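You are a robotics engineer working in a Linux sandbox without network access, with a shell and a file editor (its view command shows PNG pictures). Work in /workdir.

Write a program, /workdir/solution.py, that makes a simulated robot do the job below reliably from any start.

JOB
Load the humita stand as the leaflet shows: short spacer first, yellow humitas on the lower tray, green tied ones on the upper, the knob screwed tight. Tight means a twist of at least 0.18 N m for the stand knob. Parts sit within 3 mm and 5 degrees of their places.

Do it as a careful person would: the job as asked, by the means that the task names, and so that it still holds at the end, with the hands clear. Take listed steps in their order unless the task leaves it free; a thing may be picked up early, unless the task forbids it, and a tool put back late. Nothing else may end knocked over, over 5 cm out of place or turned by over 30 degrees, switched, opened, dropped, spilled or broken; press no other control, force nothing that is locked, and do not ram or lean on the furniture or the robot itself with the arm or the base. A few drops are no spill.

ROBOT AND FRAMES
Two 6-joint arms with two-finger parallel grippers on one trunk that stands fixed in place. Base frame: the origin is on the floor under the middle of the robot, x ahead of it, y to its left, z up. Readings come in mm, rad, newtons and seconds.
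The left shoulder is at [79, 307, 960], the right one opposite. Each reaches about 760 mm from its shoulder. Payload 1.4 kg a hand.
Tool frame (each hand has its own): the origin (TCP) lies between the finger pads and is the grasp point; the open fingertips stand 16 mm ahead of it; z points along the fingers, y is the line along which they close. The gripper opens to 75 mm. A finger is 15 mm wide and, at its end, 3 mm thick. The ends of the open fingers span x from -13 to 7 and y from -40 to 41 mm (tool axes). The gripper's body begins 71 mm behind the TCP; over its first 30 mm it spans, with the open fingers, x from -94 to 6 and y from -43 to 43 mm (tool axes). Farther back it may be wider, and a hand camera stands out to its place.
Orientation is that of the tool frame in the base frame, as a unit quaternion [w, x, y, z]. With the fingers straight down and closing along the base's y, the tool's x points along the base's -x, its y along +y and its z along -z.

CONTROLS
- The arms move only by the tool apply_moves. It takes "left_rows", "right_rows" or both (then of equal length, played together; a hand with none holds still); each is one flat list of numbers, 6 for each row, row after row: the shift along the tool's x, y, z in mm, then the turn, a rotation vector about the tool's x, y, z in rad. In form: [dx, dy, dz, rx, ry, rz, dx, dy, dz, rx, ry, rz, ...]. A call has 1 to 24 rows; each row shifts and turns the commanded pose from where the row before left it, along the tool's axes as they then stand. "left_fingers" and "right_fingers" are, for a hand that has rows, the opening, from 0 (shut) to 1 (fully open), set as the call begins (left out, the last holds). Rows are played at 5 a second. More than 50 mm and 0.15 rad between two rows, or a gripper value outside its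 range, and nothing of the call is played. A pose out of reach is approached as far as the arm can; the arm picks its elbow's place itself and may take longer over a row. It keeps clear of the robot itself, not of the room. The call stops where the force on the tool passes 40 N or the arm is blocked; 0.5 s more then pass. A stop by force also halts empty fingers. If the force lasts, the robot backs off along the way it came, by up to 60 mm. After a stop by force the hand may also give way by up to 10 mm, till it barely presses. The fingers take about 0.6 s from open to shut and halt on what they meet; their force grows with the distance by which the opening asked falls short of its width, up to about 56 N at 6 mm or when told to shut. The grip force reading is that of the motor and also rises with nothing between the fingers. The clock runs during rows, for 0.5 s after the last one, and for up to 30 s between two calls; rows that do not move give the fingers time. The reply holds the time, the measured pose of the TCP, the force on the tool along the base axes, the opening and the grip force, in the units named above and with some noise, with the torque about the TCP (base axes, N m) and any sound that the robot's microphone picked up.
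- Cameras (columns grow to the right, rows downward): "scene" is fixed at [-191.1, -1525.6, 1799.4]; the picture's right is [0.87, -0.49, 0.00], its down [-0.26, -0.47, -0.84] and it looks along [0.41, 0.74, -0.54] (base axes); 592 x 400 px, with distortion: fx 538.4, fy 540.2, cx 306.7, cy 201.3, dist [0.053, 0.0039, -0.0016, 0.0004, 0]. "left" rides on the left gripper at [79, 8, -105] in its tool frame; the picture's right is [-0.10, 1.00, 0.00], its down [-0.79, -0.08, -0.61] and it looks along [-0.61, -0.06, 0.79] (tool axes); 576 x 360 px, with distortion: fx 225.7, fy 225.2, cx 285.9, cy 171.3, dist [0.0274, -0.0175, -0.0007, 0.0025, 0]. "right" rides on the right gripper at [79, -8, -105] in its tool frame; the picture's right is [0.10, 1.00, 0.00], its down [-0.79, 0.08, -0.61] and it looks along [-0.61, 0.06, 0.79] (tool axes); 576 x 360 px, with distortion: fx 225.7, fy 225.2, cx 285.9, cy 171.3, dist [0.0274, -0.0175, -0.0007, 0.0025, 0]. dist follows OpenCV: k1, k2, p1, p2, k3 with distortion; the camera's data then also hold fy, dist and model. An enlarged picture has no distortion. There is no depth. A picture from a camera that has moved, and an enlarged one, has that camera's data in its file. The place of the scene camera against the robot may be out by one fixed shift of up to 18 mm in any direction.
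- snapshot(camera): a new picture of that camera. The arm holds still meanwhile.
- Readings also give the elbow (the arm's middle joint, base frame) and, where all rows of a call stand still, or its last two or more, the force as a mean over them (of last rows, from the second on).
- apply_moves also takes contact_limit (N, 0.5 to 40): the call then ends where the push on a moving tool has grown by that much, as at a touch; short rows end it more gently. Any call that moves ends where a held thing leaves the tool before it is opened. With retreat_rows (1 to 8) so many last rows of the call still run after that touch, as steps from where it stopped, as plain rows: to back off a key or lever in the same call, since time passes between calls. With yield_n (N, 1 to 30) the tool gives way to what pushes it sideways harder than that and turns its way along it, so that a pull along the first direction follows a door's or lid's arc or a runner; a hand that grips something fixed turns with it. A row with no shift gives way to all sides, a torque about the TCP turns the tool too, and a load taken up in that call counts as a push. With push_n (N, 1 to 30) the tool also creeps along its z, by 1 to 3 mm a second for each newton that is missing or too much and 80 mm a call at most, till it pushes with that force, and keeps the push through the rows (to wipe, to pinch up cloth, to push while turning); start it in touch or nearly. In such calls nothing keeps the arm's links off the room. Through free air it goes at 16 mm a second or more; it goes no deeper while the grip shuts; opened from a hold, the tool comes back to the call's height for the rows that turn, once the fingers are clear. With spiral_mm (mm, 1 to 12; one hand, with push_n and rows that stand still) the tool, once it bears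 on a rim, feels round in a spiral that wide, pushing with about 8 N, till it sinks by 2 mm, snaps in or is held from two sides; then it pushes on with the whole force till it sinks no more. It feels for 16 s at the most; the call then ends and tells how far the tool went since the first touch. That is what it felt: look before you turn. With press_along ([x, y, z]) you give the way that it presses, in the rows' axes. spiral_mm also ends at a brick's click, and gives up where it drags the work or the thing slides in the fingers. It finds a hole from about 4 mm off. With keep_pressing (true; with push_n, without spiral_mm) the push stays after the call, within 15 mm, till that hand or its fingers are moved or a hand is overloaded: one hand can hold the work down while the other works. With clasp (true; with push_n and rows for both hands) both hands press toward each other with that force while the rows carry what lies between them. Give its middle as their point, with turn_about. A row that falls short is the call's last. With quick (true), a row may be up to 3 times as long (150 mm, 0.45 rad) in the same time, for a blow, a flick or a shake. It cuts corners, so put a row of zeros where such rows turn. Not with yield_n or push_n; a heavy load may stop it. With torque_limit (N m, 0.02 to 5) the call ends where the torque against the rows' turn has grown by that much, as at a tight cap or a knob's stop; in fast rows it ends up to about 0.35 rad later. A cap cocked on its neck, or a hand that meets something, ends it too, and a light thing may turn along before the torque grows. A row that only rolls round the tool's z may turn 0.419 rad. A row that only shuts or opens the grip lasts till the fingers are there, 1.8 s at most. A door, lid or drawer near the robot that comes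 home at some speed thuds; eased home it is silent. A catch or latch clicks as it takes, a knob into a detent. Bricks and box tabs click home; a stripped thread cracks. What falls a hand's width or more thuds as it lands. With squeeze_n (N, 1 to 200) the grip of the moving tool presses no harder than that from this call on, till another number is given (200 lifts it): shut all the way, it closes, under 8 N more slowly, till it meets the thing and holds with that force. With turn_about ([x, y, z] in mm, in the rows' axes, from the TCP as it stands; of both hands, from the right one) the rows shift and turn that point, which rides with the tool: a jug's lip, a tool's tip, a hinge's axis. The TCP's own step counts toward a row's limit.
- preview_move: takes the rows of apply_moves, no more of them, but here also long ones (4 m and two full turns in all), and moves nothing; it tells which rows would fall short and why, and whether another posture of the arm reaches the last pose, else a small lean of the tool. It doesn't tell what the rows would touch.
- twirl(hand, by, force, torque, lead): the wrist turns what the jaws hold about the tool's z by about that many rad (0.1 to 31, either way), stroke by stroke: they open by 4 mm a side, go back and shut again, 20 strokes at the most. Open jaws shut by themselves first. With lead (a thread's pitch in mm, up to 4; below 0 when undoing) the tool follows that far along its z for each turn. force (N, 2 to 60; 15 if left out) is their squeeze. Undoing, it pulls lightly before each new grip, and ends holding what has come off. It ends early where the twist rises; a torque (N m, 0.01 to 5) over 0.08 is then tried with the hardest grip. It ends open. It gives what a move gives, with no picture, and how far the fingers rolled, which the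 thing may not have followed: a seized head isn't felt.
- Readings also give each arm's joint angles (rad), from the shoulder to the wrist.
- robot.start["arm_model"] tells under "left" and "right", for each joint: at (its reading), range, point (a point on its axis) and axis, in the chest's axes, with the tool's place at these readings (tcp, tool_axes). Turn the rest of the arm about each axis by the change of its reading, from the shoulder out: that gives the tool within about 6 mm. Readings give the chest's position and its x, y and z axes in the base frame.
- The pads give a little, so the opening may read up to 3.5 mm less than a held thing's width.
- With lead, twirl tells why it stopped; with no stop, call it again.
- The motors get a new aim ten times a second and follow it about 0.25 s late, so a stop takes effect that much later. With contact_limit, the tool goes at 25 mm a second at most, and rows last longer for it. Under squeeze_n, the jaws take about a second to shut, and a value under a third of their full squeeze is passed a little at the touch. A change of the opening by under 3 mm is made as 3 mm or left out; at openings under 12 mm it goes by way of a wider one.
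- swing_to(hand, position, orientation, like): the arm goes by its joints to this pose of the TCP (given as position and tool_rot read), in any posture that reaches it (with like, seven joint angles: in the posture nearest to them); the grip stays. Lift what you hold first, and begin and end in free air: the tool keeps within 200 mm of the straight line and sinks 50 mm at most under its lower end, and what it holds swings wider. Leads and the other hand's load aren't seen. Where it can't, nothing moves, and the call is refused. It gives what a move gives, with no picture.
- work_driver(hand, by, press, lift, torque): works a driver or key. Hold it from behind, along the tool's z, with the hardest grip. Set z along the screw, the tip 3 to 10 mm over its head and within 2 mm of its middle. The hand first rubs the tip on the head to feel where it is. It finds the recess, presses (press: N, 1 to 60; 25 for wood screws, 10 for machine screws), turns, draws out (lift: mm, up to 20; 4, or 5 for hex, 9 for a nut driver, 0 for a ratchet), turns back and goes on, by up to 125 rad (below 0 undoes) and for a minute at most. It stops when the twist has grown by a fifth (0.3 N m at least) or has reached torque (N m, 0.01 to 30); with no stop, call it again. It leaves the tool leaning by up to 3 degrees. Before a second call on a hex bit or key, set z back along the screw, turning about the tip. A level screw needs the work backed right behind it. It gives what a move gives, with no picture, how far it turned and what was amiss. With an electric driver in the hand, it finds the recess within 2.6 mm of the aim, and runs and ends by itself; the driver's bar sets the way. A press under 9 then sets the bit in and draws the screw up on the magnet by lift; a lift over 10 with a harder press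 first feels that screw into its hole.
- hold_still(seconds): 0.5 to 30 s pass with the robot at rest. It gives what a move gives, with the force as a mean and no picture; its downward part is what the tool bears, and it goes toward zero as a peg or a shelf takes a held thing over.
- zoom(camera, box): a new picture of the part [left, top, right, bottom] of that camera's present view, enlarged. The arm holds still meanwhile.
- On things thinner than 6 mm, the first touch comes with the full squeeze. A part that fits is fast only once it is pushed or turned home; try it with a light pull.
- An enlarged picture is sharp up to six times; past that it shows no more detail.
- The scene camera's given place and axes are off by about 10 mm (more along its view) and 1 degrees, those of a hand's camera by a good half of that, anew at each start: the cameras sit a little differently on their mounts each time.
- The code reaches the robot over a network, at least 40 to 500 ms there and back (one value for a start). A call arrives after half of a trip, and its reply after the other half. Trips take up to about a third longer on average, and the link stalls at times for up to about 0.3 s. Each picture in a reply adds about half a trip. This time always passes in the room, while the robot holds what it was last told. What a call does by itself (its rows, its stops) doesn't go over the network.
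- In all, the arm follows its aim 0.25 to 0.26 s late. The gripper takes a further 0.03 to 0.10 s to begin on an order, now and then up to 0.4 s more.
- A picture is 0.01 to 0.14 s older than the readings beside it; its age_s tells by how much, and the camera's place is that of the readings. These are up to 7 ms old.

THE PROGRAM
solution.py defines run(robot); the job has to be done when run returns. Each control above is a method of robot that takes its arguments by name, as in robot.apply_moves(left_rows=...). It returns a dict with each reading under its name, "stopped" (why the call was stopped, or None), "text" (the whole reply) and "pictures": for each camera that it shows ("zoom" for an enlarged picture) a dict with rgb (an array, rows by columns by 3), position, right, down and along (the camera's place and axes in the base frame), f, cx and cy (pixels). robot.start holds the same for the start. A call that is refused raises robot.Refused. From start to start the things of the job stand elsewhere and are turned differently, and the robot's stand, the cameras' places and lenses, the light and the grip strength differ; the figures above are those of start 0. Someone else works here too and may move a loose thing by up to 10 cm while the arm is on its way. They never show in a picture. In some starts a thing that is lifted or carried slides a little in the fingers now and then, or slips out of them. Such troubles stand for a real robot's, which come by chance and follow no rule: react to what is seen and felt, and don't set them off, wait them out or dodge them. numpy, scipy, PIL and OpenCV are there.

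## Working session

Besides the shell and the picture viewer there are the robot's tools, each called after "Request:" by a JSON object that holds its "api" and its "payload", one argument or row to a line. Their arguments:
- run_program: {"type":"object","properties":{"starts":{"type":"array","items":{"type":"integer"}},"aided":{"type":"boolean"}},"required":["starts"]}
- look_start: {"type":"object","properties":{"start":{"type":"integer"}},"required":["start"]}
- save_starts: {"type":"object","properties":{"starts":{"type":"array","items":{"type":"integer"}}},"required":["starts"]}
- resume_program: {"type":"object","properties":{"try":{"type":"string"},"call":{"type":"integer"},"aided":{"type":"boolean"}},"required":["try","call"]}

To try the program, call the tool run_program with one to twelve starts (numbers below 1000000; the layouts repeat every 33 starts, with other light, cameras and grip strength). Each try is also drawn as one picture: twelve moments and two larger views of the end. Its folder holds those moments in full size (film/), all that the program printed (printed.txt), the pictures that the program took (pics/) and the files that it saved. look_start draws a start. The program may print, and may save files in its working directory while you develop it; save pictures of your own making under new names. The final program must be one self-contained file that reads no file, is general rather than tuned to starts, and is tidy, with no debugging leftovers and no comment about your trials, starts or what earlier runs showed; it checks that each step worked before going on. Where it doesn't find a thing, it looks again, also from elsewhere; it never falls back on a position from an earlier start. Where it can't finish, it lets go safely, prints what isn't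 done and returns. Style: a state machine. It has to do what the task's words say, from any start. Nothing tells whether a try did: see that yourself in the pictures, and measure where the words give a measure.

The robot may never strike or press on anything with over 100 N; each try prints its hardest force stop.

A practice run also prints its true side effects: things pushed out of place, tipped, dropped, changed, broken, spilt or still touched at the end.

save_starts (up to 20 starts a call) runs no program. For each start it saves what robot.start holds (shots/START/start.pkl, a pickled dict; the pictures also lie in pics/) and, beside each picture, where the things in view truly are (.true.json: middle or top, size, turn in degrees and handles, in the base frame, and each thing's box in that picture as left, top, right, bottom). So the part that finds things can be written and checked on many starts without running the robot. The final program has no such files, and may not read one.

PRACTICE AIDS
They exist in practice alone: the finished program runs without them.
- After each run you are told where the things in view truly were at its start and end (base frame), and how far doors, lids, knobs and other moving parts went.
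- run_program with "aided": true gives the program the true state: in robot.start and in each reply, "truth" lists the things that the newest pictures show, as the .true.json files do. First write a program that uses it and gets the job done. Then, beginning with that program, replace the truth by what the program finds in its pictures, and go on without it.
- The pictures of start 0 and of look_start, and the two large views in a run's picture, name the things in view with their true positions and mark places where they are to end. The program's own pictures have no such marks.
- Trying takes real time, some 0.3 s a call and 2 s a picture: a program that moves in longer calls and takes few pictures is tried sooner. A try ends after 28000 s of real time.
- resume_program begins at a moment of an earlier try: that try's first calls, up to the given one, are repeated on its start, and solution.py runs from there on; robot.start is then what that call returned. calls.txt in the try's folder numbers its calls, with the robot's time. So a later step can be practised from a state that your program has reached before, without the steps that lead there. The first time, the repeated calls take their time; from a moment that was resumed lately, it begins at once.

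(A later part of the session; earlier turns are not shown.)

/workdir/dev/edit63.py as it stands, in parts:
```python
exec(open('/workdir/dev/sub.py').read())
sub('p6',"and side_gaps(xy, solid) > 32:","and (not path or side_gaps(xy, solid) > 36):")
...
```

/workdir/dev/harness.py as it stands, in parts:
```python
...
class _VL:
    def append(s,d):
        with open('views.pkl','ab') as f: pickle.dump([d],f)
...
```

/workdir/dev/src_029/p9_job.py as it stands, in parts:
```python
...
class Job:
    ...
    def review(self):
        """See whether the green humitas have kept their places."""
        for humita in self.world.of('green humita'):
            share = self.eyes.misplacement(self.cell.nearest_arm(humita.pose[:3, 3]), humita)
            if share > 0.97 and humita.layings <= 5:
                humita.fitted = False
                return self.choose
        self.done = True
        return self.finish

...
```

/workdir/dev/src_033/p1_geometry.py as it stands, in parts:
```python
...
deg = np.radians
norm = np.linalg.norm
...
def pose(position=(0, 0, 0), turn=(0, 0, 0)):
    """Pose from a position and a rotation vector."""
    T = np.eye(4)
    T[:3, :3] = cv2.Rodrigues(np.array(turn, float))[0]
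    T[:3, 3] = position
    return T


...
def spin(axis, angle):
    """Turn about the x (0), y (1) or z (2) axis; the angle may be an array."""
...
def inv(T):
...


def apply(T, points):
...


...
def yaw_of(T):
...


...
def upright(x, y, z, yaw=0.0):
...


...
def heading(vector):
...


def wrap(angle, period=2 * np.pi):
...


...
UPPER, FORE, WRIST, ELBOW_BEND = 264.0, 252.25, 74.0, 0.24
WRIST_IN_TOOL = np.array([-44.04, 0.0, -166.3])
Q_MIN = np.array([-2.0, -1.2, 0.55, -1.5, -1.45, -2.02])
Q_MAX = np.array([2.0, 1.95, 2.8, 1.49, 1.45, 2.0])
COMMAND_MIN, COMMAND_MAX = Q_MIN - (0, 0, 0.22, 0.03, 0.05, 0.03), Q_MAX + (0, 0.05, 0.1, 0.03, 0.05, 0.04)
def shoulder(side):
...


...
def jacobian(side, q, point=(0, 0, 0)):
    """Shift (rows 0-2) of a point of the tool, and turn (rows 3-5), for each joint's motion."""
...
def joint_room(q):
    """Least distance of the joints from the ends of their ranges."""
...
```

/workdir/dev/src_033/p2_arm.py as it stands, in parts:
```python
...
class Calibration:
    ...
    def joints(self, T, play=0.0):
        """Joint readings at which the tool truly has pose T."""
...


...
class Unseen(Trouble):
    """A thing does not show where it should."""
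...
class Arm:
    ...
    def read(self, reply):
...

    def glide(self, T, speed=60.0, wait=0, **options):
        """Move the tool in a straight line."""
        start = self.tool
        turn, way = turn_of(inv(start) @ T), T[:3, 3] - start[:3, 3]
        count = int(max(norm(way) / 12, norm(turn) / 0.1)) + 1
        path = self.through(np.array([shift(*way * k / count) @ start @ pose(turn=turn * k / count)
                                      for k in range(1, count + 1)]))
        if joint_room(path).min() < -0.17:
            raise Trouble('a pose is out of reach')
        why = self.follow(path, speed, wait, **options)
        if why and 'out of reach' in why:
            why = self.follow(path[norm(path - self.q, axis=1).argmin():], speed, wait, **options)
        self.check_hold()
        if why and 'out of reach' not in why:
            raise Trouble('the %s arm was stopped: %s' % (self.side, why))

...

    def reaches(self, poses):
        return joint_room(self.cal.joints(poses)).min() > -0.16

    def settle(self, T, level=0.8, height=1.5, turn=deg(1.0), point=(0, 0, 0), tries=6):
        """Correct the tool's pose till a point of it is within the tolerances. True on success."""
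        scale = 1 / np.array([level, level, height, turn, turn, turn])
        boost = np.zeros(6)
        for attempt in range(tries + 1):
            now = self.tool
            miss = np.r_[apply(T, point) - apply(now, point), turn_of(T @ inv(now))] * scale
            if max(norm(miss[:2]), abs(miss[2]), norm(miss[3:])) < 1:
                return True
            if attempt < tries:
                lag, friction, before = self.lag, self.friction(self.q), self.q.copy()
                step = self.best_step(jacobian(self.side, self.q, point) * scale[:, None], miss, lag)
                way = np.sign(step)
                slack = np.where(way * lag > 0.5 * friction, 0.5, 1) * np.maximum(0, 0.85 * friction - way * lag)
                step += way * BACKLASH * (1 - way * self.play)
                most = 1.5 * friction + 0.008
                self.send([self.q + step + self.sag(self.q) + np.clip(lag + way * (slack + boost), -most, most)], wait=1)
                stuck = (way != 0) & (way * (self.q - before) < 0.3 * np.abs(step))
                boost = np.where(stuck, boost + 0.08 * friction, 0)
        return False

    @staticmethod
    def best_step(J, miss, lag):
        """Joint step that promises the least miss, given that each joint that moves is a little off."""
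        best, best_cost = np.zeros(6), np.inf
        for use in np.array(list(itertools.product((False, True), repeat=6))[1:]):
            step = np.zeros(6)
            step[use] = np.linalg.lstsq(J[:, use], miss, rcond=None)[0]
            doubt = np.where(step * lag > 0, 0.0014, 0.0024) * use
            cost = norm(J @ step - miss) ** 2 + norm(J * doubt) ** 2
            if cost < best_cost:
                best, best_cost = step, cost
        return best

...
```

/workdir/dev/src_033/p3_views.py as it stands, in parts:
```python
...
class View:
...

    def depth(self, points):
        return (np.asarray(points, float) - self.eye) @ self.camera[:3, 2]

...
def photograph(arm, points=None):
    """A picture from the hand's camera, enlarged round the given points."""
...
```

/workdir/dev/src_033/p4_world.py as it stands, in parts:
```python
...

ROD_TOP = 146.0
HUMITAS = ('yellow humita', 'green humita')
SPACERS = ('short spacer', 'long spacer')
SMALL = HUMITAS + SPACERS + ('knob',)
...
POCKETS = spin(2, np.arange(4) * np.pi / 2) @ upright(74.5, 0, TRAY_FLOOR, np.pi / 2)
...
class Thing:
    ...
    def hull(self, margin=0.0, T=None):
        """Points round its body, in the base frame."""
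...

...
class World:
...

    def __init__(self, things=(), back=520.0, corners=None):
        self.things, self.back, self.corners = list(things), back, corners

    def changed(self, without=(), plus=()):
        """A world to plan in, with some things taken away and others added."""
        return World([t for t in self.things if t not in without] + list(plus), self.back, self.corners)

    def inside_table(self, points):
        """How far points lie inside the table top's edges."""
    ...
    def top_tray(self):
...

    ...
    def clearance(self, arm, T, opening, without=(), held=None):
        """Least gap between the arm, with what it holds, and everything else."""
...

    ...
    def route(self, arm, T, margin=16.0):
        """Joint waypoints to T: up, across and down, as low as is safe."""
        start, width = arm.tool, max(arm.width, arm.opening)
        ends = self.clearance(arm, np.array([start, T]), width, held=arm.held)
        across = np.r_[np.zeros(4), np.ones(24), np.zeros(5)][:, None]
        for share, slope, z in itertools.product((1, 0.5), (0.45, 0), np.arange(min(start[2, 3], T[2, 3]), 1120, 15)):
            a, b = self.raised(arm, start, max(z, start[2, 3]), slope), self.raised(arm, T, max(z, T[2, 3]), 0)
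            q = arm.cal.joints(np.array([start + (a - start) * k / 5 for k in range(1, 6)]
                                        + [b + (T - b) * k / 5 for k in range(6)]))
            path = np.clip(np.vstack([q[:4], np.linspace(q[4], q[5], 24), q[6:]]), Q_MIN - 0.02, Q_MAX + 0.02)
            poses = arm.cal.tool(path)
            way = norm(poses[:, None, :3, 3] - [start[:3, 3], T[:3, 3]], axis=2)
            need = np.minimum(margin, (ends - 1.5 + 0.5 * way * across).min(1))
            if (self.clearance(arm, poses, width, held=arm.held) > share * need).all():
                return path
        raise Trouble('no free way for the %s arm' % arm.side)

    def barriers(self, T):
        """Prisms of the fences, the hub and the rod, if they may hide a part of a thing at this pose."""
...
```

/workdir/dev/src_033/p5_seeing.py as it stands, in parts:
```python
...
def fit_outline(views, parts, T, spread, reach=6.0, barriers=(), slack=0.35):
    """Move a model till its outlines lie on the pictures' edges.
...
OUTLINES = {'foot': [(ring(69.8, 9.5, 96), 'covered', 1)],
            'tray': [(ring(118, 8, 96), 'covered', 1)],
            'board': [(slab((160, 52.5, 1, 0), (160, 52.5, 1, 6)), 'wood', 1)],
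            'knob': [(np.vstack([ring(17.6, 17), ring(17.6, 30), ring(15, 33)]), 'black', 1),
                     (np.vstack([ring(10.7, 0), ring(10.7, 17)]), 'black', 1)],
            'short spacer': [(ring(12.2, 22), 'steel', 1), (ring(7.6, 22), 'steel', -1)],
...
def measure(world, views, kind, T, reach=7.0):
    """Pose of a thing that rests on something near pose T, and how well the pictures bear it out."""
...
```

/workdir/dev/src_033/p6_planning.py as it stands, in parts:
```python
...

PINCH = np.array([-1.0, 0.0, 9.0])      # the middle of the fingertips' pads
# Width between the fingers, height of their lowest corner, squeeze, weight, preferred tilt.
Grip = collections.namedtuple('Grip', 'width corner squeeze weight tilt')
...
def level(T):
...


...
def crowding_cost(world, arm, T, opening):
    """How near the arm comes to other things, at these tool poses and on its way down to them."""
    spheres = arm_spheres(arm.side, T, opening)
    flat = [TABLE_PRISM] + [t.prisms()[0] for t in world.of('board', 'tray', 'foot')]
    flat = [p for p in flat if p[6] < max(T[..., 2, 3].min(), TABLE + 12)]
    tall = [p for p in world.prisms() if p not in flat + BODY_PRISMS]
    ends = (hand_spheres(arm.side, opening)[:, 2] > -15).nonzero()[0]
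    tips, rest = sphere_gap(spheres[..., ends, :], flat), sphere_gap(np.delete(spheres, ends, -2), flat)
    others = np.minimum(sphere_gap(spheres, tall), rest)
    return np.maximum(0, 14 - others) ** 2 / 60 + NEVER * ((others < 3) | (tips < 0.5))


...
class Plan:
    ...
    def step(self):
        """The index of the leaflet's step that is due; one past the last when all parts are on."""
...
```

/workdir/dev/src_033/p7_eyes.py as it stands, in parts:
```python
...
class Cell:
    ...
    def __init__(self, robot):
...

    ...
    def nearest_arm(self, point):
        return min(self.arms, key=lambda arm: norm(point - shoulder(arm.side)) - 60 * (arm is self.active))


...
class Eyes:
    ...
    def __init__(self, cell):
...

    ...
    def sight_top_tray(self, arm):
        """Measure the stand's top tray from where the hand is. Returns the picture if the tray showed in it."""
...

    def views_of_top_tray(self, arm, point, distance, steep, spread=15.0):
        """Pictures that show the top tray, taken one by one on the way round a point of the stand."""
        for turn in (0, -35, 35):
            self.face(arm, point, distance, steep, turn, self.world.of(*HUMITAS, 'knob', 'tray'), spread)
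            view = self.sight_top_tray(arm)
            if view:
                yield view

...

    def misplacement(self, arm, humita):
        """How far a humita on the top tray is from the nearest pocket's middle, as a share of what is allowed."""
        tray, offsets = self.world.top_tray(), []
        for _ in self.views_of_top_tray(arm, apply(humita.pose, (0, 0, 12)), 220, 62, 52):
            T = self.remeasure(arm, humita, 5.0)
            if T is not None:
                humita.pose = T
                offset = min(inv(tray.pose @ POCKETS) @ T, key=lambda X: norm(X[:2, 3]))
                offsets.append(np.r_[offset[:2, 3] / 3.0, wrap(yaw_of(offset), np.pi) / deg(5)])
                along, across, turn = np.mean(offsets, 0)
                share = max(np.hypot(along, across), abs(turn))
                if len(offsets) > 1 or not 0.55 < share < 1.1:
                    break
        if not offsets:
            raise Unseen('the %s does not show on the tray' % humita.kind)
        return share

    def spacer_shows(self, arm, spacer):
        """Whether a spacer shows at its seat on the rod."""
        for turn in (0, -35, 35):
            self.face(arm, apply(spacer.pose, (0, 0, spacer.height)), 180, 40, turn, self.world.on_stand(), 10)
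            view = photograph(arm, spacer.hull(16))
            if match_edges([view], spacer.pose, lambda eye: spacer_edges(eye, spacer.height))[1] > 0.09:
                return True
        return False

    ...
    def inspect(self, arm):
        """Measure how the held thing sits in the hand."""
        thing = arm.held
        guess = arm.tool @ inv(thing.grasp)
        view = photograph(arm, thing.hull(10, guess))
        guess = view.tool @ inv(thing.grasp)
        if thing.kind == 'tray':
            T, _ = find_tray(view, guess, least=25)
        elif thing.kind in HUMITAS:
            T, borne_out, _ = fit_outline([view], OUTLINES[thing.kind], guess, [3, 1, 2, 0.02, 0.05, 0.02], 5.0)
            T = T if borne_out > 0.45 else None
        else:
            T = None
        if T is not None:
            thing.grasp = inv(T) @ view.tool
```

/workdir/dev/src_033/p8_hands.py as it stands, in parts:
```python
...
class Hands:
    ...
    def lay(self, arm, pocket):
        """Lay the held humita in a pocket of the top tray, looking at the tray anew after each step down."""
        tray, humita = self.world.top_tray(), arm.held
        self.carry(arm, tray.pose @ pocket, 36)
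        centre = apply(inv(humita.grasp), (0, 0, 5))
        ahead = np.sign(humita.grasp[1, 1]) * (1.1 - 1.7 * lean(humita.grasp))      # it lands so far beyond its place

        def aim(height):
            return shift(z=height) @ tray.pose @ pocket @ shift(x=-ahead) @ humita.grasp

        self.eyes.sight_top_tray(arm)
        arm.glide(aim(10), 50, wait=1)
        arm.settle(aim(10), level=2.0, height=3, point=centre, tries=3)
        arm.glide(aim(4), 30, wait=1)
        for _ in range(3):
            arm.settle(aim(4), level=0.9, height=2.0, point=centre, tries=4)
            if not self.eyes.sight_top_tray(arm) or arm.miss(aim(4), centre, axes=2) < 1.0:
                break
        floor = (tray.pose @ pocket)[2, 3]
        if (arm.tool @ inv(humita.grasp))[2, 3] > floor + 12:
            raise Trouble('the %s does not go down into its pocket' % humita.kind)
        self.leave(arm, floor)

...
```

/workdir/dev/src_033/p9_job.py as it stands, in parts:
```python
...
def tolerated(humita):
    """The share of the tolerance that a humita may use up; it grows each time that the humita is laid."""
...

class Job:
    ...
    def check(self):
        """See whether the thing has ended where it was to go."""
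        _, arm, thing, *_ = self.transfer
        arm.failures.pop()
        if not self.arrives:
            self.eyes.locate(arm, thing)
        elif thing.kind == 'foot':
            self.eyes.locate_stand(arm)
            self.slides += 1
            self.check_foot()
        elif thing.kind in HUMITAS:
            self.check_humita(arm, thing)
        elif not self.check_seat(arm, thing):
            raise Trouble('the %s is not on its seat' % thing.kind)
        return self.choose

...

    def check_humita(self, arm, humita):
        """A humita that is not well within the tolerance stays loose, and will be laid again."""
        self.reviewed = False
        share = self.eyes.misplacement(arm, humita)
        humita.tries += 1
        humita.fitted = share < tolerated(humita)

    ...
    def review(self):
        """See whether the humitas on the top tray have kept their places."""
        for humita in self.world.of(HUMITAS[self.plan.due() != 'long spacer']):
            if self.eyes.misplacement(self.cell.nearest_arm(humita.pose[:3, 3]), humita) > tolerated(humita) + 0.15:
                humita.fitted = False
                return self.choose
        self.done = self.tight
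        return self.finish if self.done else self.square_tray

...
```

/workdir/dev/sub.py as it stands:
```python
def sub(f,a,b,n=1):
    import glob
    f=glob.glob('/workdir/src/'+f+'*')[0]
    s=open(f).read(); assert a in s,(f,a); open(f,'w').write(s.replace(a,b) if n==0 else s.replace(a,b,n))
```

```bash
cd /workdir; cat > /tmp/e1.py <<'E'
exec(open('/workdir/dev/sub.py').read())
# --- two-view check of a laid humita
sub('p3','''    def depth(self, points):''','''    def move(self, T):
        """Count the picture as taken from a pose that is moved by T."""
        self.tool, self.camera = T @ self.tool, T @ self.camera
        self.eye = self.camera[:3, 3]

    def depth(self, points):''')
sub('p7','''    def views_of_top_tray(self, arm, point, distance, steep, spread=15.0):
        """Pictures that show the top tray, taken one by one on the way round a point of the stand."""
        for turn in (0, -35, 35):''','''    def views_of_top_tray(self, arm, point, distance, steep, spread=15.0, turns=(0, -35, 35)):
        """Pictures that show the top tray, taken one by one on the way round a point of the stand."""
        for turn in turns:''')
s=open('/workdir/src/p7_eyes.py').read()
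a,b=s.index('    def misplacement'),s.index('    def spacer_shows')
s=s[:a]+'''    def misplacement(self, arm, humita, thorough=True):
        """How far a humita on the top tray is from its place in the nearest pocket, as a share of what is allowed.

        Only pictures from two sides tell whether one of its ends rests on a fence."""
        world, tray, views = self.world, self.world.top_tray(), []
        point, seen_at = apply(humita.pose, (0, 0, 12)), tray.pose
        across = np.degrees(wrap(yaw_of(humita.pose) + np.pi / 2 - heading(point - shoulder(arm.side)), np.pi))
        for _ in self.views_of_top_tray(arm, point, 220, 50, 52, np.copysign(1, across) * np.array([45, -35, 0])):
            for view in views:
                view.move(tray.pose @ inv(seen_at))
            view, seen_at = photograph(arm, humita.hull(16)), tray.pose
            T, borne_out = measure(world, [view], humita.kind, humita.pose, 5.0)
            if borne_out > 0.5:
                humita.pose = T
                views.append(view)
                for reach in (5.0, 3.0) if len(views) > 1 else ():
                    T = fit_outline(views, OUTLINES[humita.kind], T if reach < 5 else level(T),
                                    [4, 4, 3, 0.03, 0.1, 0.1], reach, world.barriers(T))[0]
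                offset = min(inv(tray.pose @ POCKETS) @ T, key=lambda X: norm(X[:2, 3]))
                share = max(norm(offset[:2, 3]) / 3, abs(wrap(yaw_of(offset), np.pi)) / deg(5),
                            (offset[2, 3] + 45 * abs(offset[2, 0])) / 4.8)
                if len(views) > 1 or share > 1.5 or share < 0.55 and not thorough:
                    break
        if not views:
            raise Unseen('the %s does not show on the tray' % humita.kind)
        humita.pose = T
        return share

'''+s[b:]
open('/workdir/src/p7_eyes.py','w').write(s)
sub('p7','''        return min(self.arms, key=lambda arm: norm(point - shoulder(arm.side)) - 60 * (arm is self.active))''',
'''        """The arm that is to look at a point: the working one, unless it is much farther from it."""
        return min(self.arms, key=lambda arm: max(norm(point - shoulder(arm.side)), 560) - 20 * (arm is self.active))''')
sub('p9','''            self.check_humita(arm, thing)''','''            self.check_humita(thing)''')
sub('p9','''    def check_humita(self, arm, humita):''','''    def check_humita(self, humita):''')
sub('p9','''        share = self.eyes.misplacement(arm, humita)''','''        share = self.eyes.misplacement(self.cell.nearest_arm(humita.pose[:3, 3]), humita)''')
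sub('p9','''            if self.eyes.misplacement(self.cell.nearest_arm(humita.pose[:3, 3]), humita) > tolerated(humita) + 0.15:''',
'''            arm = self.cell.nearest_arm(humita.pose[:3, 3])
            if self.eyes.misplacement(arm, humita, thorough=False) > tolerated(humita) + 0.15:''')
# --- the knob in the hand
sub('p7','''        elif thing.kind in HUMITAS:
            T, borne_out, _ = fit_outline([view], OUTLINES[thing.kind], guess, [3, 1, 2, 0.02, 0.05, 0.02], 5.0)
            T = T if borne_out > 0.45 else None
        else:
            T = None
''','''        elif thing.kind in HUMITAS:
            T, borne_out, _ = fit_outline([view], OUTLINES[thing.kind], guess, [3, 1, 2, 0.02, 0.05, 0.02], 5.0)
            T = T if borne_out > 0.45 else None
        else:
            T, borne_out, _ = fit_outline([view], OUTLINES['knob'], guess, [5, 5, 2.5, 0.02, 0.02, 1e-4], 3.0, (), 0.2)
            T = T if borne_out > 0.55 else None
''')
sub('p7','''        """Measure how the held thing sits in the hand."""
        thing = arm.held
''','''        """Measure how the held thing sits in the hand. A spacer has play enough on the rod to do without."""
        thing = arm.held
        if thing.kind in SPACERS:
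            return
''')
# --- leaning at the end of the reach
sub('p2','''    def glide(self, T, speed=60.0, wait=0, **options):
        """Move the tool in a straight line."""
        start = self.tool
''','''    def leant(self, T, point=PINCH):
        """T, with the fingers leant outward about a point as far as the stretched arm needs to get there."""
        tip = apply(T, point)
        pivot = upright(*tip, heading(tip - shoulder(self.side)))
        poses = pivot @ spin(1, -deg(np.arange(0, 7.1, 0.25))) @ inv(pivot) @ T
        elbow = self.cal.joints(poses)[:, 2]
        return poses[np.argmax(elbow >= min(Q_MIN[2] + 0.02, elbow.max()))]

    def glide(self, T, speed=60.0, wait=0, **options):
        """Move the tool in a straight line."""
        start, T = self.tool, self.leant(T)
''')
sub('p2','''    def reaches(self, poses):
        return joint_room(self.cal.joints(poses)).min() > -0.16
''','''    def reaches(self, poses):
        return joint_room(self.cal.joints(np.array([self.leant(T) for T in poses]))).min() > -0.05
''')
sub('p2','''        boost = np.zeros(6)
        for attempt''','''        boost, T = np.zeros(6), self.leant(T, point)
        for attempt''')
sub('p2','''                step = self.best_step(jacobian(self.side, self.q, point) * scale[:, None], miss, lag)''',
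'''                step = self.best_step(jacobian(self.side, self.q, point) * scale[:, None], miss)''')
sub('p2','''    @staticmethod
    def best_step(J, miss, lag):
        """Joint step that promises the least miss, given that each joint that moves is a little off."""
        best, best_cost = np.zeros(6), np.inf
''','''    def best_step(self, J, miss):
        """Joint step that promises the least miss, given that each joint that moves is a little off."""
        best, best_cost, lag = np.zeros(6), np.inf, self.lag
''')
sub('p2','''            if cost < best_cost:
                best, best_cost = step, cost''','''            if cost < best_cost and step[2] >= min(0, Q_MIN[2] - 0.02 - self.q[2]):
                best, best_cost = step, cost''')
sub('p6','''PINCH = np.array([-1.0, 0.0, 9.0])      # the middle of the fingertips' pads
''','')
sub('p1','''WRIST_IN_TOOL = np.array([-44.04, 0.0, -166.3])
''','''WRIST_IN_TOOL = np.array([-44.04, 0.0, -166.3])
PINCH = np.array([-1.0, 0.0, 9.0])      # the middle of the fingertips' pads, in the tool's frame
''')
# --- laying
sub('p8','''        arm.glide(aim(10), 50, wait=1)
        arm.settle(aim(10), level=2.0, height=3, point=centre, tries=3)
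        arm.glide(aim(4), 30, wait=1)
''','''        arm.glide(aim(13), 50, wait=1)
        self.eyes.sight_top_tray(arm)
        arm.settle(aim(13), level=1.3, height=2.5, point=centre, tries=3)
        arm.glide(aim(4), 30, wait=1)
''')
# --- margins
sub('p4','''        for share, slope, z in itertools.product((1, 0.5), (0.45, 0), np.arange(min(start[2, 3], T[2, 3]), 1120, 15)):''',
'''        heights = np.arange(min(start[2, 3], T[2, 3]), 1120, 15)
        for share, slope, z in itertools.product((1, 0.5, 0.1), (0.45, 0), heights):''')
sub('p4','''            if (self.clearance(arm, poses, width, held=arm.held) > share * need).all():''',
'''            if (self.clearance(arm, poses, width, held=arm.held) > np.minimum(need, share * need + self.margin - 3)).all():''')
sub('p4','''    def __init__(self, things=(), back=520.0, corners=None):
        self.things, self.back, self.corners = list(things), back, corners
''','''    def __init__(self, things=(), back=520.0, corners=None, margin=MARGIN):
        self.things, self.back, self.corners = list(things), back, corners
        self.margin = margin
''')
sub('p4','''self.back, self.corners)

    def inside_table''','''self.back, self.corners, self.margin)

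    def inside_table''')
sub('p4','''ROD_TOP = 146.0
''','''ROD_TOP = 146.0
MARGIN = 3.0        # the least gap that is planned between the hand's rough outline and other things
''')
sub('p4','''            if (self.clearance(arm, poses, width, held=arm.held) > np.minimum(need, share * need + self.margin - 3)).all():''',
'''            need = np.minimum(need, share * need + self.margin - MARGIN)
            if (self.clearance(arm, poses, width, held=arm.held) > need).all():''')
sub('p6','''((others < 3) | (tips < 0.5))''','''((others < world.margin) | (tips < 0.5))''')
E
python /tmp/e1.py; grep -n "class World" -A8 src/p4*; grep -n "Unseen\|class Trouble" src/p2* | head
```

```text
142:class World:
143-    """What is known of the table: its things and how far back it is free."""
144-
145-    def __init__(self, things=(), back=520.0, corners=None, margin=MARGIN):
146-        self.things, self.back, self.corners = list(things), back, corners
147-        self.margin = margin
148-
149-    def changed(self, without=(), plus=()):
150-        """A world to plan in, with some things taken away and others added."""
58:class Trouble(Exception):
62:class Unseen(Trouble):
```

```bash
cd /workdir && ls && ls src dev && wc -l src/* && cat dev/build.sh && cat dev/harness.py
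```

```text
dev
pics
runs
shots
solution.py
src
start0
dev:
a10.py
a11.py
a12.py
a13.py
a14.py
a15.py
a16.py
a17.py
a18.py
a19.py
a2.py
a20.py
a21.py
a22.py
a23.py
a24.py
a25.py
a26.py
a27.py
a28.py
a29.py
a3.py
a30.py
a31.py
a4.py
a40.py
a41.py
a5.py
a50.py
a6.py
a60.py
a61.py
a62.py
a63.py
a64.py
a65.py
a66.py
a7.py
a70.py
a71.py
a72.py
a73.py
a74.py
a75.py
a76.py
a77.py
a78.py
a79.py
a8.py
a80.py
a9.py
base.py
build.sh
cal.pkl
ck.py
cl.sh
e1.py
e2.py
e3.py
e4.py
e5.py
e6.py
e60.py
e6base.py
e7.py
e8.py
e9.py
edit61.py
edit62.py
edit63.py
final.py
forced.py
geo.py
harness.py
lay.py
lib.py
m0.png
m1.png
mem.py
mock.py
mocks.sh
mont.py
pl.sh
pl1.txt
pl2.txt
plan.py
pr.py
s.png
sheet.py
src_028
src_029
src_033
sub.py
top.py
tp.py
tr.py
tt.py
v.py
x.py

src:
p1_geometry.py
p2_arm.py
p3_views.py
p4_world.py
p5_seeing.py
p6_planning.py
p7_eyes.py
p8_hands.py
p9_job.py
   155 src/p1_geometry.py
   282 src/p2_arm.py
   215 src/p3_views.py
   272 src/p4_world.py
   319 src/p5_seeing.py
   476 src/p6_planning.py
   361 src/p7_eyes.py
   344 src/p8_hands.py
   261 src/p9_job.py
  2685 total
#!/bin/bash
cd /workdir; cat src/p[1-9]* dev/harness.py > solution.py
if [ -f "$1" ]; then cat $1 >> solution.py; else echo "def run(robot): drive(robot${1:+,$1})" >> solution.py; fi
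python -m py_compile solution.py && rm -rf __pycache__


# ======== practice harness
import pickle,time,traceback,io,os,glob,zlib
np.set_printoptions(precision=1,suppress=True,linewidth=200)
NAMES={'steamer stand foot':'foot','steamer tray':'tray','short spacer':'short spacer','long spacer':'long spacer','stand knob':'knob','cheese humita':'yellow humita','sweet humita':'green humita','cheese humita board':'board','sweet humita board':'board'}
class Spy:
    def __init__(s,robot): s.r=robot; s.n=0; s.start=robot.start; s.Refused=robot.Refused; s.clock=0; s.truth=None; s.last=None
    def __getattr__(s,name):
        f=getattr(s.r,name)
        def call(**k):
            s.n+=1
            rep=f(**k); s.last=rep
            s.clock=rep.get('clock',s.clock)
            if rep.get('truth'): s.truth=rep['truth']
            odd={a:b for a,b in rep.items() if not a.startswith(('left_','right_','chest','stops so','stopped in')) and 'joints allow' not in a and a not in('clock','text','pictures','truth') and b}
            if odd: print('   [%d %s]'%(s.n,name),odd)
            return rep
        return call
class Pk(pickle.Pickler):
    def persistent_id(s,o):
        if isinstance(o,Spy): return ('robot',)
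        if isinstance(o,type) and globals().get(o.__name__) is o and o.__module__==__name__: return ('class',o.__name__)
        if isinstance(o,dict) and 'steel' in o and 'covered' in o: return ('empty',)
        if isinstance(o,dict) and 'text' in o and 'pictures' in o: return ('value',{k:v for k,v in o.items() if k!='pictures'})
        if isinstance(o,np.ndarray) and o.ndim==3 and o.dtype==np.uint8: return ('jpg',cv2.imencode('.jpg',o,[1,97])[1].tobytes())
class Un(pickle.Unpickler):
    def persistent_load(s,p):
        if p[0]=='jpg': return cv2.imdecode(np.frombuffer(p[1],'u1'),1)
        return s.robot if p[0]=='robot' else globals()[p[1]] if p[0]=='class' else {} if p[0]=='empty' else p[1]
def restore(path,robot=None):
    u=Un(open(path,'rb')); u.robot=robot; return u.load()
def show(t,arrives):
    T=t.target@t.grasp
    print('== %s%s %s tilt %.0f cost %.1f from'%('' if arrives else 'aside ',t.thing.kind,t.arm.side,np.degrees(lean(t.grasp)),t.cost),t.thing.pose[:3,3],'to',t.target[:3,3],'yaw %.0f'%np.degrees(yaw_of(t.target)))
class _VL:
    def append(s,d):
        with open('views.pkl','ab') as f: pickle.dump([d],f)
VLOG=_VL()
LIMIT=7500
_init=View.__init__
def _logged(s,picture,arm=None):
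    _init(s,picture,arm)
    if arm:
        import sys
        who=[];f=sys._getframe(1)
        while f and len(who)<5:
            if not f.f_code.co_name.startswith(('<','photograph','run','drive')): who.append(f.f_code.co_name)
            f=f.f_back
        h=arm.held
        VLOG.append(dict(n=arm.robot.n,who=who,jpg=cv2.imencode('.jpg',s.rgb,[1,97])[1].tobytes(),f=s.f,centre=s.centre,given=s.given,side=arm.side,q=s.q,play=s.play,width=s.width,cal=arm.cal.x,colour=arm.table_colour,
            held=h and (h.kind,h.grasp.copy()),things=[(t.kind,t.pose.copy(),t.fitted) for t in JOB.world.things],truth=arm.robot.truth))
View.__init__=_logged
_print=print
LOGF=[]
def print(*a,**k):
    line=' '.join(('%.2f'%x if isinstance(x,(float,np.floating)) else str(x)) for x in a)
    if not LOGF: LOGF.append(open('log.txt','w'))
    LOGF[0].write(line+'\n'); LOGF[0].flush()
def D(a): return np.degrees(a)
def tline(*keys):
    return ' | '.join('%s %s %g %s'%(t['name'].split()[0][:3]+t['name'].split()[-1][:2],','.join('%g'%c for c in t['centre']),t['yaw'],t.get('tilt') or '') for t in JOB.robot.truth or [] if NAMES.get(t['name']) in keys)
def around(cls,name):
    def deco(f):
        old=getattr(cls,name)
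        def new(*a,**k): return f(lambda:old(*a,**k),*a,**k)
        new.__name__=name; setattr(cls,name,new)
    return deco
def dpose(A,B):
    if B is None: return 'NONE'
    X=inv(A)@B; return '%s %s'%(X[:3,3],D(turn_of(X)))
@around(Job,'fetch')
def _(go,s): show(s.transfer,s.arrives); return go()
@around(Job,'draw_in')
def _(go,s):
    t=s.transfer; print('== sweep',t.thing.kind,t.arm.side,t.thing.xy,'to',t.target[:2,3],len(t.path)); return go()
@around(Job,'take_stock')
def _(go,s,views):
    try: return go()
    finally: print('  things',' '.join('%s%s(%.0f,%.0f)'%(t.kind[:2],'*'*int(t.fitted),*t.xy) for t in s.world.things),'missing',s.eyes.missing(),'spot',s.plan and s.plan.spot[:2,3])
@around(Eyes,'calibrate')
def _(go,s):
    r=go(); c=s.calibrator; print('  cal',r,[c.count(a) for a in s.cell.arms],c.sightings and float(np.median(np.abs(c.solve())))); return r
LAST={}
_measure=measure
def measure(*a,**k):
    r=_measure(*a,**k); LAST['bo']=r[1]; return r
_fit=fit_outline
def fit_outline(*a,**k):
    r=_fit(*a,**k); LAST['fit']=r[1:]; return r
_ft=find_tray
def find_tray(*a,**k):
    r=_ft(*a,**k); LAST['n']=r[1]; return r
_me=match_edges
def match_edges(views,T,*a,**k):
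    r=_me(views,T,*a,**k); print('  edges',JOB.robot.n,dpose(T,r[0]),float(r[1])); return r
@around(Eyes,'remeasure')
def _(go,s,arm,t,*a):
    r=go(); print('  meas',arm.robot.n,dpose(t.pose,r),LAST['n'] if t.kind=='tray' else float(LAST['bo'])); return r
@around(Eyes,'inspect')
def _(go,s,arm):
    g=arm.held.grasp; LAST.clear(); go(); print('  inhand',arm.robot.n,dpose(inv(g),inv(arm.held.grasp)) if arm.held.grasp is not g else 'NONE',LAST.get('n',''),np.array(LAST.get('fit',[]))*100,'w',arm.width,'tilt',[t.get('tilt') for t in arm.robot.truth or [] if NAMES.get(t['name'])==arm.held.kind and t.get('tilt')])
@around(Eyes,'sight_top_tray')
def _(go,s,arm):
    t=s.world.top_tray(); T=t.pose; r=go(); print('  tray',arm.robot.n,dpose(T,t.pose if r else None),LAST['n'],'z %.1f tilt %.1f'%(t.pose[2,3]-TABLE,D(tilt_of(t.pose)))); return r
@around(Eyes,'misplacement')
def _(go,s,arm,h):
    r=go(); X=min(inv(s.world.top_tray().pose@POCKETS)@h.pose,key=lambda X:norm(X[:2,3])); print('  POCKET',X[:2,3],float(D(wrap(yaw_of(X),np.pi))),'share',float(r)); return r
@around(Arm,'anchor')
def _(go,s):
    T,was,t=s.tool,s.anchored,s.clock; go()
    if was and s.miss(T)>1: print('  anchor moved',s.robot.n,(s.tool-T)[:3,3],'dt',s.clock-t)
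@around(Eyes,'knob_gap')
def _(go,s,arm):
    r=go(); print('  knob gap',float(r),LAST.get('fit'),tline('knob','tray','foot')); return r
@around(Arm,'settle')
def _(go,s,T,*a,**k):
    r=go()
    if not r: print('  unsettled',s.robot.n,apply(s.tool,k.get('point',(0,0,0)))-apply(T,k.get('point',(0,0,0))),D(turn_of(s.tool@inv(T))),'q',np.round(s.q,2).tolist(),'lag',s.lag*1000)
    return r
@around(Arm,'send')
def _(go,s,c,*a,**k):
    r=go()
    if r and 'torque' not in r: print('  send stop',s.robot.n,r[:50],'q',np.round(s.q,2).tolist(),'c',np.round(np.reshape(c,(-1,6))[-1:],2).tolist())
    return r
@around(Hands,'take')
def _(go,s,arm,t,g,*a):
    go(); print('  gripped',arm.robot.n,arm.width,arm.reply[arm.side+'_finger_force'],dpose(inv(g),inv(t.grasp)))
@around(Hands,'sink')
def _(go,s,arm,seat,z,slack):
    r=go(); now=arm.tool@inv(arm.held.grasp); print('  sink',arm.robot.n,r,round(z-TABLE),now[:3,3]-(*seat[:2,3],z),D(turn_of(now@inv(seat)))); return r
@around(Hands,'roll')
def _(go,s,arm,centre,grasp,a,b,*x,**k):
    r=go()
    if b<a and (a-b>deg(13) or arm.moment[2]>0.15 or r): print('  roll',arm.robot.n,round(D(a-b)),(arm.tool@inv(grasp)-centre)[:3,3],'Mz',float(arm.moment[2]),'w',arm.width,r or '')
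    return r
@around(Screwing,'note')
def _(go,s,*a):
    go()
    if s.seated: print('  seated %.2f of %.2f now +%.0f free %.2f'%(s.seated/6.283,s.way/6.283,D(s.turned-s.seated),np.median(s.free)),float(a[1]),s.tight)
@around(Hands,'rub')
def _(go,s,arm,seat,a):
    go(); print('  rubbed',((arm.tool@inv(arm.held.grasp))[:3,3]-(*seat[:2,3],TABLE)))
@around(Hands,'let_go')
def _(go,s,arm,at,rise):
    now=arm.tool@inv(arm.held.grasp); t=s.world.top_tray()
    if arm.held.kind in HUMITAS and at[2,3]>TABLE+20: print('  release',dpose(t.pose@JOB.pocket,now))
    go()
def _traced(name):
    old=getattr(Job,name)
    def new(s):
        try: return old(s)
        except Trouble: raise
        except Exception: print('EXC',traceback.format_exc()[-900:]); raise
    new.__name__=name; setattr(Job,name,new)
for _n in 'calibrate survey draw_in choose aim fetch deliver check tighten review square_tray recover finish'.split(): _traced(_n)
def resync(job,robot):
    for arm in job.arms:
        try: arm.read(robot.start)
        except Exception as e: pass
        arm.anchored=False
def drive(robot,resume=None,first=None,stop=None):
    global JOB
    t0=time.time()
    spy=Spy(robot)
    if resume:
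        d=restore(glob.glob('/workdir/runs/'+resume)[0],spy); JOB=d['job']; spy.n=d['n']; spy.start=d['start']; spy.first=robot.start; upgrade(JOB); state=getattr(JOB,d['state'])
    else:
        JOB=Job(spy); state=JOB.calibrate
    job=JOB
    try:
        if first: state=first(job) 
        while state:
            if state.__name__ not in('aim','fetch','check'): Pk(open('ck_%04d.pkl'%spy.n,'wb')).dump(dict(job=job,n=spy.n,state=state.__name__,start={'pictures':{k:{a:b for a,b in v.items() if a!='rgb'} for k,v in spy.start['pictures'].items()}}))
            if state.__name__ not in('aim','fetch','deliver','check'): print('#### call %d t=%.0f real %.0f cpu %.0f %s'%(spy.n,spy.clock,time.time()-t0,time.process_time(),state.__name__))
            if stop and stop(job,state) or time.time()-t0>LIMIT: break
            state=job.advance(state) if hasattr(job,'advance') else state()
        Pk(open('end_%04d.pkl'%spy.n,'wb')).dump(dict(job=job,n=spy.n,state='choose',start={'pictures':{k:{a:b for a,b in v.items() if a!='rgb'} for k,v in spy.start['pictures'].items()}}))
    except Exception:
        print(traceback.format_exc()[-900:])
    finally:
        print('#### end call %d t=%.0f real %.0f done %s troubles %d'%(spy.n,spy.clock,time.time()-t0,job.done,job.troubles))
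@around(Hands,'turn_tray')
def _(go,s,arm,tray,g,yaw):
    print('== square',arm.side,'tilt %.0f'%D(lean(g)),'miss',float(D(wrap(yaw-yaw_of(tray.pose),np.pi/2))),tline('foot','tray')); go()
def upgrade(job):
    job.__dict__.setdefault('reviewed',False)
    for a in job.arms: a.__dict__.setdefault('failures',[np.eye(4)])
    for t in job.world.things: t.__dict__.setdefault('tries',t.__dict__.get('layings',0))
```

```bash
cd /workdir && cat src/p9*
```

```text
# ---------------------------------------------------------------- the job

MOST_TROUBLES = 14
MOST_SLIDES = 5
MOST_SQUARINGS = 3
MOST_TRANSFERS = 60


def tolerated(humita):
    """The share of the tolerance that a humita may use up; it grows each time that the humita is laid."""
    return 0.66 + 0.05 * humita.tries if humita.tries < 7 else 2.0


class Job:
    """The state machine: each state is a method that returns the next one, or None at the end."""

    def __init__(self, robot):
        self.robot, self.cell = robot, Cell(robot)
        self.world, self.arms = self.cell.world, self.cell.arms
        self.eyes = Eyes(self.cell)
        self.hands = Hands(self.cell, self.eyes)
        self.plan = None
        self.transfer, self.arrives = None, False       # the transfer under way; whether it ends on the stand
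        self.pocket = None                              # its target in the top tray's frame, for a humita
        self.calibrated = self.reviewed = self.tight = self.done = False
        self.troubles = self.slides = self.transfers = self.searches = 0

    def advance(self, state):
        try:
            return state()
        except Exception as why:
            print('Trouble:', why)
            self.troubles += 1
            return None if state == self.finish else self.recover if self.troubles <= MOST_TROUBLES else self.finish

    def calibrate(self):
        if not self.cell.active:
            self.cell.spread_arms()
        self.calibrated = self.eyes.calibrate()
        if not self.calibrated:
            raise Trouble('the pictures of the trays do not tell how the arms stand')
        return self.survey

    def survey(self):
        """Look over the whole table, and once more from other places if something is not found."""
        views = self.eyes.overviews(OVERVIEW)
        try:
            self.take_stock(views)
        except Unseen:
            self.take_stock(views + self.eyes.overviews(SECOND_OVERVIEW))
        if not self.world.begun:
            self.plan = Plan(self.world, self.arms, choose_spot(self.world, self.arms))
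        return self.choose

    def take_stock(self, views):
        """Find all things, on the stand first; the more searches have been in vain, the less has to show of them."""
        lenience = 0.1 * np.clip(self.searches - 1, 0, 5)
        self.searches += 1
        if self.world.begun:
            self.search_stand(views, lenience)
        self.eyes.take_stock(views, lenience)
        due = self.plan.due() if self.plan and self.world.of('foot') else None
        if due in self.eyes.missing() and due not in HUMITAS:
            self.search_rod(due)
        if self.eyes.missing():
            raise Unseen('cannot find: ' + ', '.join(self.eyes.missing()))
        self.searches = 0

    def search_stand(self, views, lenience):
        """Measure the stand anew, and find what lies loose on it."""
        foot, = self.world.of('foot')
        self.world.things = [t for t in self.world.things if t.on_table or t.fitted]
        self.eyes.follow_stand(views)
        self.eyes.locate_stand(self.cell.nearest_arm(foot.pose[:3, 3]))
        if self.world.top_tray():
            self.eyes.search_top_tray(lenience)
        else:
            self.check_foot()

    def search_rod(self, kind):
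        """A part that is due and nowhere else may have dropped down the rod."""
        foot, = self.world.of('foot')
        part = Thing(kind, Plan(self.world, self.arms, foot.pose).targets(kind)[0])
        self.world.things.append(part)
        try:
            self.check_seat(self.cell.nearest_arm(foot.pose[:3, 3]), part)
        finally:
            if not part.fitted:
                self.world.things.remove(part)

    def choose(self):
        self.transfers += 1
        if self.transfers > MOST_TRANSFERS:
            return self.finish
        if not self.plan.due():
            return self.review if self.tight else self.tighten
        if self.plan.due() in ('long spacer', 'knob') and not self.reviewed:
            return self.review
        if not self.world.loose('foot'):
            self.plan.spot = self.world.of('foot')[0].pose
        self.transfer, self.arrives = self.plan.next()
        if isinstance(self.transfer, Sweep):
            return self.draw_in
        return self.aim if self.arrives and self.transfer.thing.kind != 'foot' else self.fetch

    def draw_in(self):
        self.hands.draw_in(self.transfer.arm, self.transfer.thing)
        return self.survey

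    def aim(self):
        """Refer the target to the stand as the arm that is to bring the thing sees it."""
        _, arm, thing, _, target = self.transfer
        if thing.kind in HUMITAS:
            self.pocket = inv(level(self.world.top_tray().pose)) @ target
        else:
            self.eyes.locate_rod(arm)
            self.transfer = self.transfer._replace(target=self.world.of('foot')[0].pose @ inv(self.plan.spot) @ target)
        return self.fetch

    def fetch(self):
        """Take the thing. If it sits in the hand so that the arm can't get it to its target, it is set aside."""
        _, arm, thing, grasp, target = self.transfer
        arm.failures.append(level(thing.pose) @ grasp)
        self.hands.take(arm, thing, grasp)
        if thing.kind != 'foot':
            self.hands.lift(arm)
        if thing.kind in HUMITAS and not arm.reaches(shift(z=[4, 10]) @ target @ thing.grasp):
            self.transfer, self.arrives = self.plan.aside(thing), False
            if not self.transfer:
                raise Trouble('no place to put the %s down' % thing.kind)
        return self.deliver

    def deliver(self):
        _, arm, thing, _, target = self.transfer
        if not self.arrives:
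            self.hands.put(arm, target)
        elif thing.kind == 'foot':
            self.hands.slide(arm, target)
        elif thing.kind in HUMITAS:
            self.hands.lay(arm, self.pocket)
        elif thing.kind == 'knob':
            self.hands.start_knob(arm, target)
        else:
            self.hands.thread(arm, target)
        return self.check

    def check(self):
        """See whether the thing has ended where it was to go."""
        _, arm, thing, *_ = self.transfer
        arm.failures.pop()
        if not self.arrives:
            self.eyes.locate(arm, thing)
        elif thing.kind == 'foot':
            self.eyes.locate_stand(arm)
            self.slides += 1
            self.check_foot()
        elif thing.kind in HUMITAS:
            self.check_humita(thing)
        elif not self.check_seat(arm, thing):
            raise Trouble('the %s is not on its seat' % thing.kind)
        return self.choose

    def check_foot(self):
        """The foot is well placed if the job can be done from where it stands about as well as was planned."""
        foot, = self.world.of('foot')
        miss = inv(self.plan.spot) @ foot.pose
        foot.fitted = True
        if max(norm(miss[:2, 3]) / 4, abs(wrap(yaw_of(miss), np.pi / 2)) / deg(5)) > 1:
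            here, planned = (rehearse(self.world, self.arms, spot, 130) for spot in (foot.pose, self.plan.spot))
            foot.fitted = here < planned + 2 * self.slides or self.slides >= MOST_SLIDES

    def check_seat(self, arm, part):
        """A part counts as fitted only if it shows on the rod."""
        part.fitted = True
        try:
            seated = self.eyes.is_seated(arm, part)
        finally:
            part.fitted = False
        part.fitted = seated
        return seated

    def check_humita(self, humita):
        """A humita that is not well within the tolerance stays loose, and will be laid again."""
        self.reviewed = False
        share = self.eyes.misplacement(self.cell.nearest_arm(humita.pose[:3, 3]), humita)
        humita.tries += 1
        humita.fitted = share < tolerated(humita)

    def tighten(self):
        tray = self.world.top_tray()
        arm, *strokes = knob_strokes(self.world, self.arms, upright(*tray.xy, TABLE + STEPS[-1][1]))
        knob, = self.world.of('knob')
        if not self.check_seat(arm, knob):
            raise Trouble('the knob is not on the rod')
        gap = knob.pose[2, 3] - tray.pose[2, 3] - tray.height
        self.hands.screw(arm, upright(*knob.xy, knob.pose[2, 3] - gap), *strokes, gap)
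        if self.eyes.knob_gap(arm) > 3:
            raise Trouble('the knob is tight but not down')
        self.tight = True
        return self.review

    def review(self):
        """See whether the humitas on the top tray have kept their places."""
        for humita in self.world.of(HUMITAS[self.plan.due() != 'long spacer']):
            arm = self.cell.nearest_arm(humita.pose[:3, 3])
            if self.eyes.misplacement(arm, humita, thorough=False) > tolerated(humita) + 0.15:
                humita.fitted = False
                return self.choose
        self.done = self.tight
        return self.finish if self.done else self.square_tray

    def square_tray(self):
        """A tray has some play on the rod; it is turned to the middle of that, where its pockets belong."""
        (foot,), tray = self.world.of('foot'), self.world.top_tray()
        hold = best_grasp(self.world, self.arms, tray)
        if hold and tray.tries < MOST_SQUARINGS:
            arm, grasp = hold
            if self.plan.due() == 'long spacer' and not tray.tries:
                self.eyes.locate_rod(arm)
            self.eyes.locate_stand(arm)
            if abs(wrap(yaw_of(foot.pose) - yaw_of(tray.pose), np.pi / 2)) > deg(0.9):
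                tray.tries += 1
                self.hands.turn_tray(arm, tray, grasp, yaw_of(foot.pose))
                return self.square_tray
        self.reviewed = True
        return self.choose

    def resting_places(self, thing):
        """Where a held thing can be put down after a trouble: where it came from, or at a free place."""
        if thing.on_table:
            yield level(thing.pose)
        transfer = self.plan.aside(thing)
        if transfer:
            yield transfer.target

    def free_hand(self):
        arm = self.cell.active
        if arm:
            self.hands.withdraw(arm, self.resting_places(arm.held))

    def recover(self):
        """Get the hand free, and look at everything anew."""
        self.free_hand()
        return self.survey if self.calibrated else self.calibrate

    def finish(self):
        if not self.done:
            left = [kind for kind, _ in STEPS[self.plan.step() if self.plan else 0:]]
            print('Not done:', ', '.join(left + ['tightening the knob'] * (not self.tight)) or 'the last look')
            self.free_hand()
        self.cell.park()
        return None


def run(robot):
    job = Job(robot)
    state = job.calibrate
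    while state:
        state = job.advance(state)
```

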